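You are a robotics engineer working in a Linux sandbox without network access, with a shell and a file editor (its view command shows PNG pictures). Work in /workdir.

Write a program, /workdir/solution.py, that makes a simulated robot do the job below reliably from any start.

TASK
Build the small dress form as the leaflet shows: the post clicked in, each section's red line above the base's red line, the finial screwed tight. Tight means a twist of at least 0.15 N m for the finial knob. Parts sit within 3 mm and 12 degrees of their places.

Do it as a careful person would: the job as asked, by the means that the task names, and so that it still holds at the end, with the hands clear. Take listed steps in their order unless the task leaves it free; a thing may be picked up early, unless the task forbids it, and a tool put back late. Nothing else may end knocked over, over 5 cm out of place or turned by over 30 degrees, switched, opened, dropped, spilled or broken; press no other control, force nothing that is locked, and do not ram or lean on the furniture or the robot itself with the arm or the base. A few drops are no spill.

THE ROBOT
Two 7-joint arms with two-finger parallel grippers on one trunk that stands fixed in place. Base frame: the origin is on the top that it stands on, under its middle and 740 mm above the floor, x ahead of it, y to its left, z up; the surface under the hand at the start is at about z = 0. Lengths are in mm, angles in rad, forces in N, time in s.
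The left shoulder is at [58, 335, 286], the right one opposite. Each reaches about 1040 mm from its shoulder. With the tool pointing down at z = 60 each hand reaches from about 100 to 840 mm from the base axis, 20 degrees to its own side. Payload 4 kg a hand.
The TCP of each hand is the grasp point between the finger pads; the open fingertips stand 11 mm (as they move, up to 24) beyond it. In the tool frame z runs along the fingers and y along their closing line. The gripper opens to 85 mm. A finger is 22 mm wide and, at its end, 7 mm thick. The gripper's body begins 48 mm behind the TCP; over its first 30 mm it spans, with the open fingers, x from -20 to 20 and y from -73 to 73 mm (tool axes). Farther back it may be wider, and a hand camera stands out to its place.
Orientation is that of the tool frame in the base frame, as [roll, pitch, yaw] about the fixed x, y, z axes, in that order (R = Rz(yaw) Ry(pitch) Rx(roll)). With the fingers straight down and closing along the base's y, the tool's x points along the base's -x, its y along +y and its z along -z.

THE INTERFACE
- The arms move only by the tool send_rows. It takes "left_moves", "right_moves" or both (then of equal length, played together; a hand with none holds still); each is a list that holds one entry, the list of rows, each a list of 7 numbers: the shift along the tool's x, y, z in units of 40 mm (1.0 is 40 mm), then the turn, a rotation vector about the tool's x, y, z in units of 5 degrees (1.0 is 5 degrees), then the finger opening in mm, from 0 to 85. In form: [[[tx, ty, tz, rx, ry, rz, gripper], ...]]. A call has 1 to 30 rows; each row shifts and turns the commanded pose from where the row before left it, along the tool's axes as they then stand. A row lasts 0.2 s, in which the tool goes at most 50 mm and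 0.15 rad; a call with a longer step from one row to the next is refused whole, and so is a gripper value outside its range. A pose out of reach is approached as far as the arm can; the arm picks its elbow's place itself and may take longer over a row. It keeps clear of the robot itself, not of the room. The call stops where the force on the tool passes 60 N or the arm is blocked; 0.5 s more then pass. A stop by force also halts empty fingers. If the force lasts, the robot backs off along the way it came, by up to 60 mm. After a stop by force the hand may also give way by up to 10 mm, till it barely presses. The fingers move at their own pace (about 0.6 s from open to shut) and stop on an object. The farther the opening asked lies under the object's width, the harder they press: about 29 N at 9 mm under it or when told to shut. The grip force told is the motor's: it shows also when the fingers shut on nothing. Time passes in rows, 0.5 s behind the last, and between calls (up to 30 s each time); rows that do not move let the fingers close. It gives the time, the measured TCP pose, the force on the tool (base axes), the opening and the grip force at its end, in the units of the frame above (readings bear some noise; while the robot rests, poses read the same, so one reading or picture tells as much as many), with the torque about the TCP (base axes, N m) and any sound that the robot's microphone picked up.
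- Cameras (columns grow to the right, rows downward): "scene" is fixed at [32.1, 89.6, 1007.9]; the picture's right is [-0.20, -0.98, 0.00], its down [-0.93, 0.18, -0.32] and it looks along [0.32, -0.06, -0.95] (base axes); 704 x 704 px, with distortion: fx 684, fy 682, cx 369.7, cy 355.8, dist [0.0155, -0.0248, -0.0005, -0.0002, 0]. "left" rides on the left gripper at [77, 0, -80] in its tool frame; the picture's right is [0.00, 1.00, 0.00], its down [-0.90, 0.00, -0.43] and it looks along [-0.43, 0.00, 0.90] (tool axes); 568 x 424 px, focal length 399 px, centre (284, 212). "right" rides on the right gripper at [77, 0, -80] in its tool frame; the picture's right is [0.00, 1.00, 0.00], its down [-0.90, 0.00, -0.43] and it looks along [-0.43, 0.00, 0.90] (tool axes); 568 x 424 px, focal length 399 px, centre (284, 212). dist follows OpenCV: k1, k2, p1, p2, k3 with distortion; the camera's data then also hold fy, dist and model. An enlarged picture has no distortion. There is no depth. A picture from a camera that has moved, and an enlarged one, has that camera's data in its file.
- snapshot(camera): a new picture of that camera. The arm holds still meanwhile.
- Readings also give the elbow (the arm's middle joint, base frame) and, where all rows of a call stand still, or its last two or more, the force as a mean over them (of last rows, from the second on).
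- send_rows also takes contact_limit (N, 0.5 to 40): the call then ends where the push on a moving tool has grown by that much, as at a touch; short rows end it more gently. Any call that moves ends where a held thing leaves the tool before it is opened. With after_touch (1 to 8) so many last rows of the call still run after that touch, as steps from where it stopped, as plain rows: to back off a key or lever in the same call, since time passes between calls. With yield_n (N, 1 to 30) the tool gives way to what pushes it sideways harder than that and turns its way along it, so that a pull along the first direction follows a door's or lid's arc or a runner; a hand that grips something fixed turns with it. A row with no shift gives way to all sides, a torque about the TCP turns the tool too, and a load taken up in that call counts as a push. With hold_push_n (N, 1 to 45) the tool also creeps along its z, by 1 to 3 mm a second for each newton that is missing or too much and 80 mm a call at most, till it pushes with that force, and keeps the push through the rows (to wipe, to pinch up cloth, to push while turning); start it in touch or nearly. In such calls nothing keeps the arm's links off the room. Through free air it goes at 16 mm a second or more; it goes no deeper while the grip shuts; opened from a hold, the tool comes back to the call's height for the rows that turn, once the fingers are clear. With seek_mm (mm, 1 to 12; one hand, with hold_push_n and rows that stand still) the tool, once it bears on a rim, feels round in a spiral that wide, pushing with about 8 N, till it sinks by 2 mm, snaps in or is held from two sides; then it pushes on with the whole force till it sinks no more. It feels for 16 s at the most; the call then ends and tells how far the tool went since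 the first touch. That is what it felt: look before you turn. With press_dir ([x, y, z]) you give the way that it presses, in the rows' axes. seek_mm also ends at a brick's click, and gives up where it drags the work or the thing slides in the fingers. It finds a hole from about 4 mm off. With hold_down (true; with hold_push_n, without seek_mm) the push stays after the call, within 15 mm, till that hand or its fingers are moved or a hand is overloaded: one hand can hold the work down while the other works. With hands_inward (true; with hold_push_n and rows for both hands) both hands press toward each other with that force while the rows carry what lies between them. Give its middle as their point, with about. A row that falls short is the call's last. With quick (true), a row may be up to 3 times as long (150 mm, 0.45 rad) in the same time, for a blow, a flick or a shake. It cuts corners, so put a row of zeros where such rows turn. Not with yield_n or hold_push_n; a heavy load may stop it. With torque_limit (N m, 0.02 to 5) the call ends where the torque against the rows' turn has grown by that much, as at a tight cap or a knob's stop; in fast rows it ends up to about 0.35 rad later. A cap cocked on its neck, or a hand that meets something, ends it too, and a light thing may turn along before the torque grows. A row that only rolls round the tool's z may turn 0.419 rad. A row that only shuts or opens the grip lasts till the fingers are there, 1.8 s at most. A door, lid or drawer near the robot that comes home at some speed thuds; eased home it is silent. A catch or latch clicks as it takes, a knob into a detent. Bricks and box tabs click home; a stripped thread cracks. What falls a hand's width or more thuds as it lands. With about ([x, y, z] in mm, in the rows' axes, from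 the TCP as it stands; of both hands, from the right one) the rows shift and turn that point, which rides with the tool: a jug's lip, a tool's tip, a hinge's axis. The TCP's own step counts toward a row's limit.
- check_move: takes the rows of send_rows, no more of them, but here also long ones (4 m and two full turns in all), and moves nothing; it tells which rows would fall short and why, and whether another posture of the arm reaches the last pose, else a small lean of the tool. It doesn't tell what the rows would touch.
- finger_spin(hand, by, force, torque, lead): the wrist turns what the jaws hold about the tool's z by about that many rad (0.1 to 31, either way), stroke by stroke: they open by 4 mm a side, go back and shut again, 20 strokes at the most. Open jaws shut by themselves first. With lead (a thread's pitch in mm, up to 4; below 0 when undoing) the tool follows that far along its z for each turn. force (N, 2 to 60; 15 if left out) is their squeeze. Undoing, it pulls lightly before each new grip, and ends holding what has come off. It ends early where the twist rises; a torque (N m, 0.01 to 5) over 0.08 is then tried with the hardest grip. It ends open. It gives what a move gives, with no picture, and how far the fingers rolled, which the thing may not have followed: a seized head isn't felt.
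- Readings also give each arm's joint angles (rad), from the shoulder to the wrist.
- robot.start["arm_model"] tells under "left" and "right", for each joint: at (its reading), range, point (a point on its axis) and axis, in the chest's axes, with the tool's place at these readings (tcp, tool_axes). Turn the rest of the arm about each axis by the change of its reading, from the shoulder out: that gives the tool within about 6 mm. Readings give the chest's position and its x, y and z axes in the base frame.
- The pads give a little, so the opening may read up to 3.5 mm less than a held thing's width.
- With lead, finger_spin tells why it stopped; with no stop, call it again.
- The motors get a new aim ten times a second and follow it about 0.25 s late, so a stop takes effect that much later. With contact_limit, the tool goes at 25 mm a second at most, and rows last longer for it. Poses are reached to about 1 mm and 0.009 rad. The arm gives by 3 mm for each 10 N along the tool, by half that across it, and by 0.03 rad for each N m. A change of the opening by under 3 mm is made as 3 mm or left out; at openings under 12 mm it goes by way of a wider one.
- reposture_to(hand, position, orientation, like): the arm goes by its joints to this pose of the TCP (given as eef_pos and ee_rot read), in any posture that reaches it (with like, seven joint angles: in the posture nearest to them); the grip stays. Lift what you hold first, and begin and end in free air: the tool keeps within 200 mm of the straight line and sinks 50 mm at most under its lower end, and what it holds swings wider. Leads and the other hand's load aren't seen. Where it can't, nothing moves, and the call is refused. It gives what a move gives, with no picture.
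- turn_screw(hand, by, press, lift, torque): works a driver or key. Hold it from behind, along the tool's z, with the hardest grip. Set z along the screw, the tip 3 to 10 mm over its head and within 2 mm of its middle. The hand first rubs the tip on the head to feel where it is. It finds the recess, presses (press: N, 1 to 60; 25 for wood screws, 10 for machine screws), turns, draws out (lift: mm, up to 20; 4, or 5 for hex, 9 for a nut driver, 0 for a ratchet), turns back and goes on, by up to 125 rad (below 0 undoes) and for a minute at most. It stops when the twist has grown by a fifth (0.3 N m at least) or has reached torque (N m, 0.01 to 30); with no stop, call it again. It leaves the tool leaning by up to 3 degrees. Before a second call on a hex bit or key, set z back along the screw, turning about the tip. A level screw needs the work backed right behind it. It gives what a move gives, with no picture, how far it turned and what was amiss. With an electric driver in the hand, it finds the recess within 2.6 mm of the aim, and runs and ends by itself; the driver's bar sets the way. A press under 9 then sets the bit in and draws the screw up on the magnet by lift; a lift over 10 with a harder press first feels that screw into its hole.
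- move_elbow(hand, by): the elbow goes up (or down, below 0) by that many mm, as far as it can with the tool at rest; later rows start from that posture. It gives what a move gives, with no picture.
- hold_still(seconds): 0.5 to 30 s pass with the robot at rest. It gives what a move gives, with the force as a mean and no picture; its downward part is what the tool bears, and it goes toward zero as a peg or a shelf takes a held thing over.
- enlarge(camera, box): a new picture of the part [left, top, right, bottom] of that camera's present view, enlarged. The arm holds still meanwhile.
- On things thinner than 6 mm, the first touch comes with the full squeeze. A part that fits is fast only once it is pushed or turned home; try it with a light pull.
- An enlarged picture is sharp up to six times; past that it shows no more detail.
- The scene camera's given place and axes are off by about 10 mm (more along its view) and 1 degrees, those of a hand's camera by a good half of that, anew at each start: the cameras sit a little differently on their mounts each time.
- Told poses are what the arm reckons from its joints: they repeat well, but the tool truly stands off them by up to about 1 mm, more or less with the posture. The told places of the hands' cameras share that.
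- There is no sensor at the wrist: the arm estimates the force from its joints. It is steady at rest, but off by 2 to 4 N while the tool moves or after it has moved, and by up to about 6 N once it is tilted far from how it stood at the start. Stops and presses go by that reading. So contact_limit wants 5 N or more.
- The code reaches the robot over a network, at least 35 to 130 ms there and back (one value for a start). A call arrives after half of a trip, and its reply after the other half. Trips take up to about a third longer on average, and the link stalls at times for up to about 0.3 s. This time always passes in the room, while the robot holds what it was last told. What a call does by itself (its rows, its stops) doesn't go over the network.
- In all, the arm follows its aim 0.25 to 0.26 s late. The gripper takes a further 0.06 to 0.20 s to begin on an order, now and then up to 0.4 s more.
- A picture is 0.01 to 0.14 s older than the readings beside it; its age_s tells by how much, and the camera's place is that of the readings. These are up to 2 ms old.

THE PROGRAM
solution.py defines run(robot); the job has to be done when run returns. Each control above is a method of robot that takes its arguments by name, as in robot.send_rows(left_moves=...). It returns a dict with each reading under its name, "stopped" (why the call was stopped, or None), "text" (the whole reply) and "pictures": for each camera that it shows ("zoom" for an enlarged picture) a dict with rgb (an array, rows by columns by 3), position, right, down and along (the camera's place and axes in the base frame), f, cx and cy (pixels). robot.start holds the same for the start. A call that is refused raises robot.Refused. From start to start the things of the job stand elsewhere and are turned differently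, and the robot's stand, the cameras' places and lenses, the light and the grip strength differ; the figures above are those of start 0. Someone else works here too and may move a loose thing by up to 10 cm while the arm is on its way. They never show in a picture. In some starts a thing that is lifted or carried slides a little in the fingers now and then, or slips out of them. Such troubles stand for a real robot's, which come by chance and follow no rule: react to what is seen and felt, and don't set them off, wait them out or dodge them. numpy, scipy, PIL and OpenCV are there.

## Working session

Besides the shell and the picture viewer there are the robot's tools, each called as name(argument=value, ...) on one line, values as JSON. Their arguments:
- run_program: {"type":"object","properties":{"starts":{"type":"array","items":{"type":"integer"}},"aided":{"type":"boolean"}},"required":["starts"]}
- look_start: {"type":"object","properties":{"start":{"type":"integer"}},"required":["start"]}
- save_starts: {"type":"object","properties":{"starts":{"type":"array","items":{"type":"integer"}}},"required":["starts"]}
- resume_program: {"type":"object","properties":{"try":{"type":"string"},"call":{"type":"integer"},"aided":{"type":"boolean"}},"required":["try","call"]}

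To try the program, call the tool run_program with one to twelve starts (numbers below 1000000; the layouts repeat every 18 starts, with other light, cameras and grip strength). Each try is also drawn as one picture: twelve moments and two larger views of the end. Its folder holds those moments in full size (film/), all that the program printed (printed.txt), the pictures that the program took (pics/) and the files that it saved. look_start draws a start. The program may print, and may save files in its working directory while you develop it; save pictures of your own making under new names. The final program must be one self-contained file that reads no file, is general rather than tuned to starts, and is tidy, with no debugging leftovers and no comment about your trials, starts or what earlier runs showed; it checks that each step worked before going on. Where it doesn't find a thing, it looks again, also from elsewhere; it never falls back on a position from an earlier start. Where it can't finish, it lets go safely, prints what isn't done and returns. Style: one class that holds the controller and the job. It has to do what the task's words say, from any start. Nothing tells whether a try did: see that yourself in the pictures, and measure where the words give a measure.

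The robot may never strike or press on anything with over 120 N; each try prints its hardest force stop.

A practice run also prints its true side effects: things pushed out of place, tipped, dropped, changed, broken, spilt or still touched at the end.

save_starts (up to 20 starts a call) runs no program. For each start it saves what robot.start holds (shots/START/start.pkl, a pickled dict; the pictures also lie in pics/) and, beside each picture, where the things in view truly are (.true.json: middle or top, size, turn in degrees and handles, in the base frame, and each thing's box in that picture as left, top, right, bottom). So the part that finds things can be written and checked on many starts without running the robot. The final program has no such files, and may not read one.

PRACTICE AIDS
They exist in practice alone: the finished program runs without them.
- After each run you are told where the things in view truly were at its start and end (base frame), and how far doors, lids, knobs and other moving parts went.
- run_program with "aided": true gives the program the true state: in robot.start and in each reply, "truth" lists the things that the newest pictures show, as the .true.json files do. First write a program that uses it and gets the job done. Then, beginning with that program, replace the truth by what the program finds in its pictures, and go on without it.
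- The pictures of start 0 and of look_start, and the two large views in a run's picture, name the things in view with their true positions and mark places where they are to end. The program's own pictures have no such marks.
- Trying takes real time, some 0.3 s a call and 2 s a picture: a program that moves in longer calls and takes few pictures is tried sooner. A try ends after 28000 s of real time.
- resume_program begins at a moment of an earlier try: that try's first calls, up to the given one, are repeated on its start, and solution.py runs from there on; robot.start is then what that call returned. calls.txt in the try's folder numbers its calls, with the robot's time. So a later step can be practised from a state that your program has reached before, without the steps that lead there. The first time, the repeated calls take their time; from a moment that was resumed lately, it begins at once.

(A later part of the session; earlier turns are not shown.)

```bash
cd /workdir; ls; wc -l a_geo.py b_vis.py c_arm.py d_look.py e_job.py tw.py e8.py; cat mk.sh off.sh; cat a_geo.py
```

```text
a_geo.py
b_vis.py
c_arm.py
core.py
d_job.py
d_job_old.py
d_look.py
dbg.py
e1.py
e2.py
e3.py
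e4.py
e5.py
e6.py
e7.py
e8.py
e_job.py
f1.py
f10.py
f11.py
f12.py
f13.py
f2.py
f3.py
f4.py
f5.py
f6.py
f7.py
f8.py
f9.py
lib0.py
mk.sh
off.py
off.sh
pics
runs
secposes.pkl
shapefit.py
shots
solution.py
start0
t1.py
t2.py
t3.py
t4.py
t5.pkl
t5.py
t6.py
t7.py
t8.py
tile.py
tw.py
v
vis.py
  274 a_geo.py
  236 b_vis.py
  251 c_arm.py
  173 d_look.py
  346 e_job.py
   97 tw.py
   35 e8.py
 1412 total
cat a_geo.py b_vis.py c_arm.py d_look.py e_job.py tw.py "$@" > solution.py
export OMP_NUM_THREADS=1 OPENBLAS_NUM_THREADS=1; cat a_geo.py b_vis.py c_arm.py d_look.py e_job.py tw.py "$1" > off_$$.py && shift && python3 off_$$.py "$@"; rm -f off_$$.py
"""Builds the small dress form: the post, four sections, the neck disc and the finial."""
import functools
import itertools
from types import SimpleNamespace

import cv2
import numpy as np
from numpy.linalg import inv, norm
from scipy import ndimage
from scipy.optimize import least_squares
from scipy.spatial import cKDTree
from scipy.spatial.transform import Rotation

HANDS = ("left", "right")
SIDE = {"left": 1, "right": -1}
UP = np.array([0.0, 0.0, 1.0])
LENS = np.array([[0.0, -0.90275, -0.43018, 76.9],
                 [1.0, 0.0, 0.0, 0.0],
                 [0.0, -0.43018, 0.90275, -80.6],
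                 [0.0, 0.0, 0.0, 1.0]])
ANY, DARK, RED = range(3)
TABLE, WOOD, LINEN, CORK, WALNUT, BRASS, SCARLET, BLACK, STEEL, PAPER, BLUE, UNSEEN = range(12)
# Each material's redness, blueness and brightness against the table's (as logarithms), then their spreads.
PALETTE = np.array([(0.000, 0.00, 0.00, 0.020, 0.030, 0.40), (0.172, -0.21, 0.20, 0.018, 0.040, 0.30),
                    (0.160, -0.10, 0.00, 0.016, 0.035, 0.45), (0.250, -0.20, 0.12, 0.020, 0.028, 0.25),
                    (0.340, -0.14, -0.50, 0.045, 0.075, 0.28), (0.000, -0.80, -0.15, 0.150, 0.220, 0.45),
                    (0.950, 0.00, -0.50, 0.250, 0.090, 0.35), (0.185, 0.06, -0.75, 0.030, 0.045, 0.25),
                    (0.187, 0.02, 0.15, 0.020, 0.040, 0.28), (0.177, 0.05, 0.72, 0.020, 0.035, 0.18),
                    (0.127, 0.24, -0.10, 0.025, 0.050, 0.50)])
SPOKES = 72


class Unfinished(Exception):
    """The job cannot go on."""


class Mishap(Exception):
    """A step went wrong and has to be tried anew."""


def unit(vector):
    return vector / np.maximum(norm(vector, axis=-1, keepdims=True), 1e-9)


def turn(vector):
    return Rotation.from_rotvec(vector).as_matrix()


def frame(rotation=np.eye(3), at=(0, 0, 0)):
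    pose = np.eye(4)
    pose[:3, :3], pose[:3, 3] = rotation, at
    return pose


def spun(degrees, axis=UP):
    return frame(turn(np.radians(degrees) * np.asarray(axis)))


def lift(height):
    return frame(at=UP * height)


def twist(vector):
    return frame(turn(vector[3:]), vector[:3])


def untwist(pose):
    return np.concatenate([pose[:3, 3], Rotation.from_matrix(pose[:3, :3]).as_rotvec()])


def carry(poses, points):
    return np.asarray(points, float) @ np.swapaxes(poses[..., :3, :3], -1, -2) + (
        poses[..., None, :3, 3] if poses.ndim > 2 else poses[:3, 3])


def leaning(yaw, lean=0.0, at=(0, 0, 0)):
    """Tool pose with the camera toward `yaw`; a positive lean raises the camera over the fingers."""
    return frame(at=at) @ spun(yaw) @ spun(180, (1, 0, 0)) @ spun(lean, (0, 1, 0))


def tip_reach(width):
    return np.interp(width, [0, 14, 30, 50, 70, 85], [24, 24, 23.3, 21, 16.5, 11])


def path(points, kind):
    """Marks along a line on a surface; seen from outside, the dark or red side is on its left."""
    marks = []
    for start, end in zip(points, points[1:]):
        count = int(np.clip(norm(end - start) / 2, 1, 5) + norm(end - start) / 6)
        places = start + np.outer((np.arange(count) + 0.5) / count, end - start)
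        marks.append(np.column_stack([places, np.tile([*unit(end - start), kind], (count, 1))]))
    return np.vstack(marks)


def slot(a, b, z):
    return path(np.array([(a, b, z), (-a, b, z), (-a, -b, z), (a, -b, z), (a, b, z)])[::1 if z else -1], DARK)


def bore(radius, z):
    angles = np.linspace(0, 2 * np.pi, 25)[::1 if z else -1]
    return path(np.column_stack([radius * np.cos(angles), radius * np.sin(angles), 0 * angles + z]), DARK)


def wedge(spread, *stations):
    """Both borders of the red line, which runs along -y through the stations (radius, z)."""
    left, right = (np.array([(side * r * spread, -r, z) for r, z in stations]) for side in (-1, 1))
    return np.vstack([path(left, RED), path(right[::-1], RED)])


def girth(profile, angles):
    """Radii of rows (z, half length, half depth behind, half depth in front, squareness, bulge of the breast)."""
    _, a, back, front, power, bulge = profile.T[..., None]
    radii = (np.abs(np.cos(angles) / a) ** power
             + np.abs(np.sin(angles) / np.where(angles > np.pi, front, back)) ** power) ** (-1 / power)
    radii += bulge * np.exp(-((np.abs(angles - 1.5 * np.pi) - 0.55) / 0.35) ** 2)
    return radii, np.dstack([radii * np.cos(angles), radii * np.sin(angles), radii * 0 + profile[:, :1]])


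def thinned(points, pitch):
    return np.unique(np.round(points / pitch), axis=0, return_index=True)[1]


def loft(profile, paint, rings=(), marks=()):
    """A body from rows as in `girth`, or (z, radius) where it is round; `paint` gives the material at x, y, z."""
    profile = np.array([(*row, 0)[:6] if len(row) > 2 else (row[0], *[row[1]] * 3, 2, 0) for row in profile], float)
    radii, loops = girth(profile, np.linspace(0, 2 * np.pi, SPOKES + 1))
    levels = profile[:, 0] + 1e-6 * np.arange(len(profile))

    def around(loop):
        return np.vstack([loop[1:], loop[1]]) - np.vstack([loop[-2], loop[:-1]])

    points, normals, marks = [], [], list(marks)
    hull = [loops[0] * [1e-3, 1e-3, 1], *loops, loops[-1] * [1e-3, 1e-3, 1]]
    for low, high in zip(hull, hull[1:]):
        for share in np.linspace(0, 1, 2 + int(norm(high[0] - low[0]) / 3)):
            points.append(low + share * (high - low))
            normals.append(unit(np.cross(around(points[-1]), high - low)))
    for level, kind, way in rings:
        marks.append(path(np.apply_along_axis(lambda line: np.interp(level, levels, line), 0, loops)[::way], kind))
    keep = thinned(np.vstack(points), min(4, radii.max() / 6))
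    skin, outward, marks = np.vstack(points)[keep], np.vstack(normals)[keep], np.vstack(marks)
    marks = np.hstack([marks, outward[cKDTree(skin).query(marks[:, :3])[1]]])
    middle = UP * skin[:, 2].mean()
    return SimpleNamespace(points=np.array(points), normals=np.array(normals), marks=marks, levels=levels, radii=radii,
                           height=profile[-1, 0], middle=middle, span=norm(skin - middle, axis=1).max(), skin=skin,
                           outward=outward, paint=paint(*skin.T) + np.zeros(len(skin), int))


def section(tape, tape_width, *rows):
    """A foam section: linen sides with seams, tape and the red line, and cork ends round a slot."""
    profile = np.array([(*row, 0)[:6] for row in rows])
    top, (_, a, back, front, power, _) = profile[-1, 0], profile.T[..., None]

    def meridian(degrees):
        x, y = (np.sign(v) * abs(v) ** (2 / power) for v in (np.cos(np.radians(degrees)), np.sin(np.radians(degrees))))
        return girth(profile, np.arctan2(y * np.where(y < 0, front, back), x * a) % (2 * np.pi))[1][:, 0]

    def paint(x, y, z):
        return np.select([(abs(x) < 7.5) & (abs(y) < 4.5), abs(x) < -0.15 * y, z % top < 0.01], [BLACK, SCARLET, CORK], LINEN)

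    bands = [(266.4, 273.6, RED), (0, 3.8, DARK), (176.2, 180, DARK), *((t - 1.8, t + 1.8, DARK) for t in (60, 120, 240, 300))]
    marks = [path(line, kind) for low, high, kind in bands for line in (meridian(high), meridian(low)[::-1])]
    x, y, _ = meridian(273.6)[-1]
    marks += [slot(7.5, 4.5, top), slot(7.5, 4.5, 0), wedge(-x / y, (4.5, top), (-y, top))]
    rings = [(top, ANY, 1), (0, ANY, 1), (tape - tape_width / 2, DARK, 2), (tape + tape_width / 2, DARK, -2)]
    return loft(profile, paint, rings, marks)


BAR = (6.8, 3.85, 3.85, 12)
SHAPES = {
    "base": loft([(1.2, 73.8), (10, 75), (12.7, 73.4), (28, 22)], lambda x, y, z: np.where(abs(x) < -0.07 * y, SCARLET, BLACK),
                 (), [slot(7.15, 4.15, 28), wedge(0.0695, (4.15, 28), (22, 28), (73.4, 12.7))]),
    "post": loft([(0, *BAR), (34, *BAR), (34, 8.1), (40.2, 14), (43.8, 14), (43.8, *BAR), (223.2, *BAR),
                  (223.2, 2.9), (243, 2.9), (244, 2.1)], lambda x, y, z: np.where(abs(z - 39) < 5, BRASS, STEEL),
                 [(z, ANY, 1) for z in (0, 43.7, 223.1)]),
    "hip": section(17.6, 2.0, (0, 42.5, 26.9, 24.8, 2.36), (7.5, 43.7, 28.3, 25.7, 2.36), (15, 44.1, 29, 26, 2.36),
                   (22.5, 43.9, 28.9, 26, 2.36), (30, 42.8, 28, 25.8, 2.36), (37.5, 41, 26.3, 25.2, 2.36),
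                   (45, 38.3, 24.4, 24.4, 2.36)),
    "waist": section(23.0, 2.0, (0, 38.4, 24.5, 24.6, 2.36), (7.5, 36.2, 22.8, 24, 2.36), (15, 33.3, 21.2, 23, 2.36),
                     (22.5, 31.6, 20.3, 22.5, 2.36), (30, 31.7, 20.4, 22.7, 2.36), (37.5, 32.6, 20.9, 23.3, 2.36),
                     (45, 33.4, 21.5, 24.2, 2.36)),
    "bust": section(22.6, 1.9, (0, 33.5, 21.6, 24.3, 2.38), (7, 35.3, 22.5, 26, 2.38, 0.3), (14, 36.7, 23.1, 27.7, 2.38, 1.2),
                    (21, 37.9, 23.5, 29, 2.38, 2.4), (28, 38.8, 24, 28.8, 2.38, 2), (35, 39.2, 24.3, 27, 2.38, 0.6),
                    (42, 39.4, 24.5, 25.2, 2.38)),
    "shoulder": section(38.8, 1.0, (0, 39.6, 24.6, 25.4, 2.38), (6, 42.9, 24, 23.9, 2.34), (12, 46, 22.1, 21, 2.31),
                        (18, 45.4, 19.6, 17.6, 2.26), (24, 35.1, 17.3, 15.5, 2.21), (30, 20.4, 15.6, 14.1, 2.17),
                        (35, 15.4, 14.4, 12.7, 2.13), (40, 14.2, 13.2, 12.6, 2.09), (48, 13.3, 12.9, 12.4, 2.04)),
    "disc": loft([(0, 15), (1, 16), (9, 16), (10, 15)], lambda x, y, z: WALNUT, (), [bore(3.5, 10), bore(3.5, 0)]),
    "finial": loft([(0, 10.9), (3.1, 10.9), (4.9, 8.95), (12.2, 8.95), (15.3, 13.35), (26.8, 13.1), (34, 3.9)],
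                   lambda x, y, z: np.where(z < 12.3, BRASS, WALNUT), [(0, ANY, 1), (12.2, ANY, 1)], [bore(2.6, 0)]),
}
SECTIONS = ("hip", "waist", "bust", "shoulder")
ORDER = ("post", *SECTIONS, "disc", "finial")
KINDS = (("base",), ("post",), SECTIONS, ("disc", "finial"))
ROUND = np.array([spun(angle) for angle in range(0, 360, 15)])
SYMMETRY = {"post": ROUND[::12], "disc": ROUND, "finial": ROUND, **{name: ROUND[:1] for name in SECTIONS}}


@functools.cache
def hand_balls(width):
    """The hand as balls (x, y, z, radius with margin) in the tool frame; the pads come first."""
    half, tip = width / 2, tip_reach(width)
    balls = [(x, side * (half + 4), z, 4) for side in (-1, 1) for x in (-7.5, 0, 7.5) for z in tip - np.arange(4, 38, 8)]
    for side, x, share in itertools.product((-1, 1), (-10, 10), np.linspace(0, 1, 4)):
        balls.append((x, side * np.interp(share, (0, 1), (half + 20, 62)), np.interp(share, (0, 1), (tip - 46, -75)), 13))
        balls.append((x, side * np.interp(share, (0, 1), (half + 12, 8)), np.interp(share, (0, 1), (tip - 40, -60)), 12))
    balls += [(0, y, -85, 27) for y in (-18, 18)] + [(0, 0, z, 42) for z in (-115, -150)]
    balls += [(-47, y, z, 17) for y in (-9, 9) for z in (-96, -114)] + [(85, 0, -105, 28), (58, 0, -128, 24)]
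    balls += [(62, y, -156, 30) for y in (-32, 0, 32)] + [(0, 0, z, 56) for z in range(-190, -320, -30)]
    return np.array(balls, float)


def ball_points(balls):
    index = np.arange(60) + 0.5
    z = index / 30 - 1
    spread = np.column_stack([np.sqrt(1 - z * z) * np.cos(2.4 * index), np.sqrt(1 - z * z) * np.sin(2.4 * index), z])
    return (balls[:, None, :3] + balls[:, None, 3:] * spread).reshape(-1, 3)


def sheet_points(corner, along, across, pitch):
    lines = [np.linspace(0, 1, int(norm(side) / pitch) + 1)[:, None] * side for side in (along, across)]
    return (corner + lines[0][:, None] + lines[1]).reshape(-1, 3)


STAND = ball_points(np.vstack([np.linspace((-19, 0, 110, 22), (-190, 0, 950, 22), 40),
                               np.linspace((-40, 0, 105, 25), (50, 0, 105, 25), 5),
                               np.linspace((0, 0, 0, 55), (0, 0, 60, 50), 3),
                               *(np.linspace((60, y, 0, 55), (60, y, 290, 50), 10) for y in (-330, 330))]))
GRID = np.array([-100.0, -900.0])
CELL = 2.0
GRID_SHAPE = (500, 900)
BOARD = 9.0
SOCKET_FLOOR = 10.0
SOCKET_RIM = 28.0
COLLAR = 43.8
STUD = 20.8
BACK_OFF = 70.0


def grip_ways(name):
    """Ways to hold a part, each as the tool's pose at the place of contact, how far back the TCP stands, and a cost."""
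    if name == "post":
        return [(leaning(yaw, lean, UP * z), depth, 0.6 * (lean > 0) + 0.5 * (z > 100) + abs(abs(lean) - 45) / 40 + depth / 3 - 4)
                for yaw in (0, 90) for z in (80, 160) for lean in (-75, -65, -55, -45, -35, 55, 65, 75, 85) for depth in (13, 22)]
    if name == "finial":
        return [(leaning(0, 0, UP * 21), 7, 0)] + [(leaning(0, lean, UP * 21), 18, abs(abs(lean) % 90 - 45) / 30)
                                                   for lean in (-125, -65, -55, -45, -35, 35, 45, 55, 65, 90, 115, 135)]
    if name == "disc":
        return [(leaning(0, 0, UP * 5), 21, 0)] + [(leaning(0, lean, UP * 8.5) @ frame(at=(6.5 * np.sign(lean), 0, 0)), 18.6,
                                                    abs(lean) / 30) for lean in (-50, -35, -20, 20, 35, 50)]
    if name == "shoulder":
        ways = [(leaning(yaw, 0, UP * 42), 18, 0) for yaw in range(0, 360, 30)]
        return ways + [(leaning(yaw, lean, UP * 44), 20, 2) for yaw in (90, 270) for lean in (-75, -60, -45, 45, 60, 75)]
    flip = frame(at=UP * SHAPES[name].height) @ spun(180, (0, 1, 0))
    ways = [(spun(yaw) @ leaning(0, lean, (-np.sign(lean) * offset, 0, 29)), 0, abs(lean) / 100 + offset / 15)
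            for yaw in (0, 180) for lean in (0, -20, 20, -30, -38, -45, 45, 52, 60, 70) for offset in (0, 8, 16) if lean or not offset]
    ways += [(flip @ pose, depth, 1) for pose, depth, _ in ways if abs(pose[0, 3]) < 1]
    return ways + [(lift(SHAPES[name].height / 2) @ spun(roll, (1, 0, 0)) @ leaning(yaw, lean, UP * 16), 18, 1)
                   for roll in (-90, 90) for yaw in (0, 180) for lean in (-25, 0, 25)]


@functools.cache
def grips(name):
    """The ways in which the hand fits round a part, centred on what lies between its pads."""
    shape, found = SHAPES[name], []
    tree = cKDTree(shape.skin)
    for contact, depth, cost in grip_ways(name):
        x, y, z = carry(inv(contact @ lift(-depth)), shape.points.reshape(-1, 3)).T
        y = y[(np.abs(x) < 11) & (z > -16) & (z < 21.5)]
        pose, width = contact @ frame(at=(0, (y.min() + y.max()) / 2, -depth)), np.ptp(y)
        balls = hand_balls(round(width))[30:]
        if width < 62 and (tree.query(carry(pose, balls[:, :3]))[0] > balls[:, 3] - 2).all():
            found.append(SimpleNamespace(pose=pose, width=width, gape=width + (24 if name in SECTIONS else 18), cost=cost))
    return found
```

```bash
cd /workdir; cat b_vis.py
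```

```text
def inside(shape, points, margin=-0.2):
    row = np.interp(points[..., 2], shape.levels, np.arange(len(shape.levels)))
    spoke = np.arctan2(points[..., 1], points[..., 0]) % (2 * np.pi) * SPOKES / (2 * np.pi)
    radius = ndimage.map_coordinates(shape.radii, [row, spoke], order=1, mode="nearest")
    return ((np.hypot(points[..., 0], points[..., 1]) < radius + margin)
            & (points[..., 2] > shape.levels[0] - margin / 2) & (points[..., 2] < shape.height + margin / 2))


def outline(shape, eye, covers):
    """The edges that show from `eye` past the covers: their points, their normals across the sight, and their kinds."""
    facing = ((eye - shape.points) * shape.normals).sum(-1)
    rim = []
    for a, b in ((np.s_[:-1], np.s_[1:]), (np.s_[:, :-1], np.s_[:, 1:])):
        flips = facing[a] * facing[b] < 0
        share = (facing[a][flips] / (facing[a][flips] - facing[b][flips]))[:, None]
        rim.append(np.hstack([v[a][flips] * (1 - share) + v[b][flips] * share for v in (shape.points, shape.normals)]))
    rim, marks = np.vstack(rim), shape.marks
    rim = rim[np.hypot(rim[:, 0], rim[:, 1]) > 0.5]
    marks = marks[(marks[:, 6] == ANY) | ((unit(eye - marks[:, :3]) * marks[:, 7:]).sum(1) > 0.3)]
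    points = np.vstack([marks[:, :3], rim[:, :3]])
    sight = unit(eye - points)
    across = unit(np.vstack([np.cross(marks[:, 3:6], sight[:len(marks)]), rim[:, 3:]]))
    kinds = np.concatenate([marks[:, 6], np.full(len(rim), ANY)]).astype(int)
    keep = np.unique(np.round(points / 1.2) @ [1, 1e3, 1e6], return_index=True)[1]
    keep = keep[~inside(shape, points[keep, None] + sight[keep, None] * np.geomspace(0.8, 90, 16)[:, None]).any(1)]
    for name, pose in covers:
        lines = points[keep, None] + sight[keep, None] * np.arange(0, 250, 5.0)[:, None]
        keep = keep[~inside(SHAPES[name], carry(inv(pose), lines), 1.5).any(1)]
    return points[keep], across[keep], kinds[keep]


def pixels(shot, local):
    return shot.centre + shot.f * local[..., :2] / local[..., 2:]


def unmasked(shot):
    """Where the picture is not hidden by the hand's own fingers."""
    mask = np.ones(shot.rgb.shape[:2], np.uint8)
    half, tip = shot.width / 2, tip_reach(shot.width)
    for box in (((-12, 12), (half - 0.5, half + 15), (tip - 45, tip + 1.5)),
                ((-20, 20), (half - 1, half + 35), (-60, tip - 38))):
        for side in (-1, 1):
            corners = carry(inv(shot.camera) @ shot.tool, np.array(list(itertools.product(*box))) * [1, side, 1])
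            cv2.fillConvexPoly(mask, cv2.convexHull(pixels(shot, corners).round().astype(np.int32)), 0)
    return mask


def tones(shot, blur):
    """Brightness, redness and yellowness of a picture."""
    if blur not in shot.cache:
        rgb = shot.rgb.astype(np.float32)
        rgb *= 110 / np.percentile(rgb[::4, ::4].mean(2), 70)
        total = rgb.sum(2) + 30
        planes = [np.log(total + 30), 3 * (rgb[..., 0] - rgb[..., 1]) / total, 3 * (rgb[..., 1] - rgb[..., 2]) / total]
        shot.cache[blur] = cv2.GaussianBlur(np.dstack(planes).astype(np.float32), (0, 0), blur)
    return shot.cache[blur]


def match(shape, pose, shot, reach, covers):
    """For each edge point of the shape: how far across it (mm) the picture's edges lie, and how clear they are."""
    to_camera = inv(shot.camera) @ pose
    points, across, kinds = outline(shape, inv(to_camera)[:3, 3], covers)
    local = carry(to_camera, points)
    uv = pixels(shot, local)
    seen = (local[:, 2] > 20) & (ndimage.map_coordinates(unmasked(shot), uv.T[::-1], order=0) > 0)
    if seen.sum() < 10 + 0.15 * len(seen):
        return None
    points, across, kinds, local, uv = (values[seen] for values in (points, across, kinds, local, uv))
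    normal = (across @ to_camera[:3, :3].T)[:, :2]
    flat, scale = unit(normal), shot.f / local[:, 2] / norm(normal, axis=1)
    step = max(0.5, round(reach * np.median(scale) / 6) / 2)
    offsets = np.arange(-14, 15) * step
    where = (uv[:, None] + flat[:, None] * offsets[:, None]).astype(np.float32)
    along = (flat[:, None, ::-1] * [2, -2] * max(step, 1)).astype(np.float32)
    line = np.mean([cv2.remap(tones(shot, max(1.0, 0.8 * step)), where + k * along, None, cv2.INTER_LINEAR,
                              borderMode=cv2.BORDER_REPLICATE) for k in (-1, 0, 1)], 0)
    slope = (line[:, 2:] - line[:, :-2]) * max(1, 1 / step)
    answer = np.choose(kinds[:, None], [norm(slope * [0.6, 2, 2], axis=2), slope[..., 0] * 0.6, -slope[..., 1]])
    before, here, after = answer[:, :-2], np.maximum(answer[:, 1:-1], 0), answer[:, 2:]
    peak = (here > before) & (here >= after)
    fine = np.where(peak, (before - after) / (2 * np.minimum(before + after - 2 * here, -1e-9)), 0)
    clear = peak * here ** 2 / (here ** 2 + 0.06 ** 2) * np.sqrt(here / answer.max(1, keepdims=True).clip(1e-6))
    return np.hstack([across, np.cross(points - shape.middle, across)]), (offsets[2:-2] + fine * step) / scale[:, None], clear


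def fit(name, pose, shots, slack, reaches, covers=()):
    """Moves a part onto the pictures' edges. `slack` is the doubt in mm and degrees; the score runs from 0 to 1."""
    shape, middle = SHAPES[name], frame(at=SHAPES[name].middle)
    start, stiff = pose, 1 / (np.array(slack, float) * np.repeat([1, np.pi / 180], 3)) ** 2
    stiff[5] *= 1e8 if name in ("disc", "finial") else 1
    for reach in reaches:
        found = [m for m in (match(shape, pose, shot, reach, covers) for shot in shots) if m]
        if not found:
            return pose, 0.0
        jacobian, gaps, clear = map(np.vstack, zip(*found))
        drift, change = untwist(inv(start @ middle) @ pose @ middle), np.zeros(6)
        for width in reach * np.array([0.7, 0.5, 0.35, 0.25, 0.2, 0.2]):
            miss = gaps - (jacobian @ change)[:, None]
            like = clear * np.exp(-0.5 * (miss / width) ** 2)
            weight, miss = like.max(1), miss[np.arange(len(miss)), like.argmax(1)]
            scaled = jacobian.T * weight / (3 * width) ** 2
            change += np.linalg.solve(scaled @ jacobian + np.diag(stiff), scaled @ miss - stiff * (drift + change))
        pose = pose @ middle @ twist(change) @ inv(middle)
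    return pose, weight.mean()


def hues(rgb):
    light = np.log(cv2.GaussianBlur(rgb.astype(np.float32), (0, 0), 1.2) + 6)
    red, blue = light[..., 0] - light[..., 1], light[..., 2] - light[..., 1]
    return np.dstack([red + 0.55 * blue, blue, light[..., 1]])


def table_colour(shot):
    """The colour of the table in a wide picture, where it is the greenest of the large areas."""
    colours = hues(shot.rgb).reshape(-1, 3)
    return np.median(colours[colours[:, 0] < np.percentile(colours[:, 0], 10) + 0.05], 0)


def materials(shot, table):
    """The likeliest material at each pixel."""
    colours = hues(shot.rgb) - table
    for brightness in (0.3, 1):
        misses = (((colours[..., None, :] - PALETTE[:, :3]) / PALETTE[:, 3:]) ** 2) @ [1, 1, brightness]
        labels = (np.log1p(misses / 6) * 4.5 + 0.4 * np.log(PALETTE[:, 3:]).sum(1)).argmin(-1)
        ground = labels <= WOOD
        if ground.mean() > 0.1:
            colours[..., 2] -= np.median((colours[..., 2] - PALETTE[labels, 2])[ground])
    return cv2.medianBlur(labels.astype(np.uint8), 3)


def labels_at(shot, points):
    uv = pixels(shot, carry(inv(shot.camera), points)).round().clip(0, np.array(shot.labels.shape[::-1]) - 1).astype(int)
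    return shot.labels[uv[..., 1], uv[..., 0]]


@functools.cache
def rests(name):
    """Every way in which a part can lie, as poses with its middle at the origin, and how high that middle then is."""
    shape = SHAPES[name]
    rolls = np.array([spun(angle, (1, 0, 0)) @ frame(at=-shape.middle) for angle in range(0, 360, 2)])
    heights = -carry(rolls, shape.skin)[..., 2].min(1)
    steady = (heights == ndimage.minimum_filter1d(heights, 25, mode="wrap")) & (heights < 50)
    steady[{"base": 1, "disc": 46, "post": 91, "finial": 91}.get(name, 180):] = False
    yaws = np.array([spun(angle) for angle in range(0, 360, 4 if name == "post" else 15)])
    return (yaws @ rolls[steady, None]).reshape(-1, 4, 4), np.repeat(heights[steady], len(yaws))


@functools.cache
def patches(name, count):
    """About `count` samples of a part's surface: places, normals, areas, and what each material found there is worth."""
    shape = SHAPES[name]
    keep = np.random.default_rng(0).random(len(shape.skin)) < count / len(shape.skin) * np.where(shape.paint == SCARLET, 3, 1)
    worth = np.full((keep.sum(), UNSEEN + 1), -1.0)
    worth[:, [*set(shape.paint), PAPER, UNSEEN]] = 0
    worth[np.arange(keep.sum()), shape.paint[keep]] = 1
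    return shape.skin[keep], shape.outward[keep], worth * len(shape.skin) / count


def likeness(name, poses, shots, count=400):
    """For each pose: how much of the part's visible surface has the right colour less the wrong, and how much shows."""
    points, normals, worth = patches(name, count)
    gain, shown = np.zeros((2, len(poses)))
    for shot in shots:
        eyes = carry(inv(poses), [shot.camera[:3, 3]])[:, 0]
        facing = np.maximum(unit(eyes - SHAPES[name].middle) @ normals.T, 0)
        found = labels_at(shot, carry(poses, points))
        gain += (facing * worth[np.arange(len(points)), found]).sum(1)
        shown += (facing * (found != UNSEEN)).sum(1) * worth.max()
    return gain, shown


def rays(shot, uv, height):
    """Where the lines of sight through these pixels cross a level plane."""
    sight = np.column_stack([(uv - shot.centre) / shot.f, np.ones(len(uv))]) @ shot.camera[:3, :3].T
    return shot.camera[:3, 3] + sight * ((height - shot.camera[2, 3]) / np.minimum(sight[:, 2], -1e-3))[:, None]


def places(name, shot, tree, count):
    """Up to `count` places in a picture from above that look like the part and that nothing in `tree` hides."""
    shape, (turns, heights) = SHAPES[name], rests(name)
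    scale = shot.f / shot.camera[2, 3]
    size, stride = int(0.7 * shape.radii.max() * scale) + 1, int(scale * (12 if name == "base" else 6)) + 1
    dense = ndimage.uniform_filter(np.isin(shot.labels, shape.paint).astype(float), size)[::stride, ::stride]
    uv = np.argwhere(dense > (0.5 if name == "post" else 0.7))[:, ::-1] * stride
    spots = rays(shot, uv, 20)
    hidden = tree.query(np.linspace(spots, shot.camera[:3, 3], 40), distance_upper_bound=16)[0].min(0) < 16
    keep = ~hidden & (np.abs(spots[:, :2] - (380, 0)) < (380, 600)).all(1)
    uv, spots, found = uv[keep], spots[keep], []
    if keep.any():
        poses = np.repeat(turns[:, None], len(uv), 1)
        poses[..., :3, 3] += [rays(shot, uv, height + 6) for height in heights]
        gain, shown = np.array([likeness(name, row, [shot], 120) for row in poses]).transpose(1, 0, 2)
        gain = (gain * (gain > 0.3 * shown)).max(0)
        while gain.max() > 0 and len(found) < count:
            found.append(spots[gain.argmax()])
            gain[norm(spots - found[-1], axis=1) < 1.3 * shape.span] = 0
    return found


def climb(name, pose, shots):
    """Shifts and turns a guess at a part's pose until its colours agree best with the pictures."""
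    shape, rng = SHAPES[name], np.random.default_rng(0)
    tilt = 0.7 * (name != "base") / shape.span
    for size in (5, 5, 4, 3, 2.5, 2, 1.5, 1):
        steps, middle = rng.normal(size=(80, 6)) * size * [1, 1, 1, tilt, tilt, 1 / shape.span], frame(at=carry(pose, shape.middle))
        gain = likeness(name, np.array([middle @ twist(step) @ inv(middle) @ pose for step in steps]), shots)[0]
        pose = middle @ twist(steps[np.argsort(-gain)[:6]].mean(0)) @ inv(middle) @ pose
    return pose


def recognise(name, place, shots, covers=()):
    """The best score and pose of a part near a place: colours propose ways in which it may lie, and edges decide."""
    shape, (turns, heights) = SHAPES[name], rests(name)
    grid = np.array(list(itertools.product(range(-12, 13, 4), range(-12, 13, 4), [6]))) + place * [1, 1, 0]
    poses = np.repeat(turns[:, None], len(grid), 1)
    poses[..., :3, 3] += grid + heights[:, None, None] * UP
    tries = np.array([row[likeness(name, row, shots, 120)[0].argmax()] for row in poses])
    chosen = []
    for pose in tries[np.argsort(-likeness(name, tries, shots, 1500)[0])]:
        if len(chosen) < 3 and all(np.trace(pose[:3, :3].T @ other[:3, :3]) < 2 for other in chosen):
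            chosen.append(pose)

    def settle(pose):
        pose = fit(name, pose, shots, (5, 5, 5, *[2 if name == "base" else 8] * 2, 8), (8, 5, 3, 2), covers)[0]
        scores = [fit(name, pose, [shot], (2, 2, 2, 0.7, 0.7, 0.7), (2, 1.5), covers)[1] for shot in shots]
        (gain,), (shown,) = likeness(name, pose[None], shots, 1500)
        return np.mean([score for score in scores if score] or 0) * (gain > 0.2 * shown), pose

    best = max((settle(climb(name, pose, shots)) for pose in chosen), key=lambda result: result[0])
    if name == "base":
        turned = best[1] @ np.array([spun(angle) for angle in range(0, 360, 3)])
        other = turned[likeness(name, turned, shots, 6000)[0].argmax()]
    else:
        other = best[1] @ spun(90 if name == "post" else 180)
    return max(best, settle(other), key=lambda result: result[0])
```

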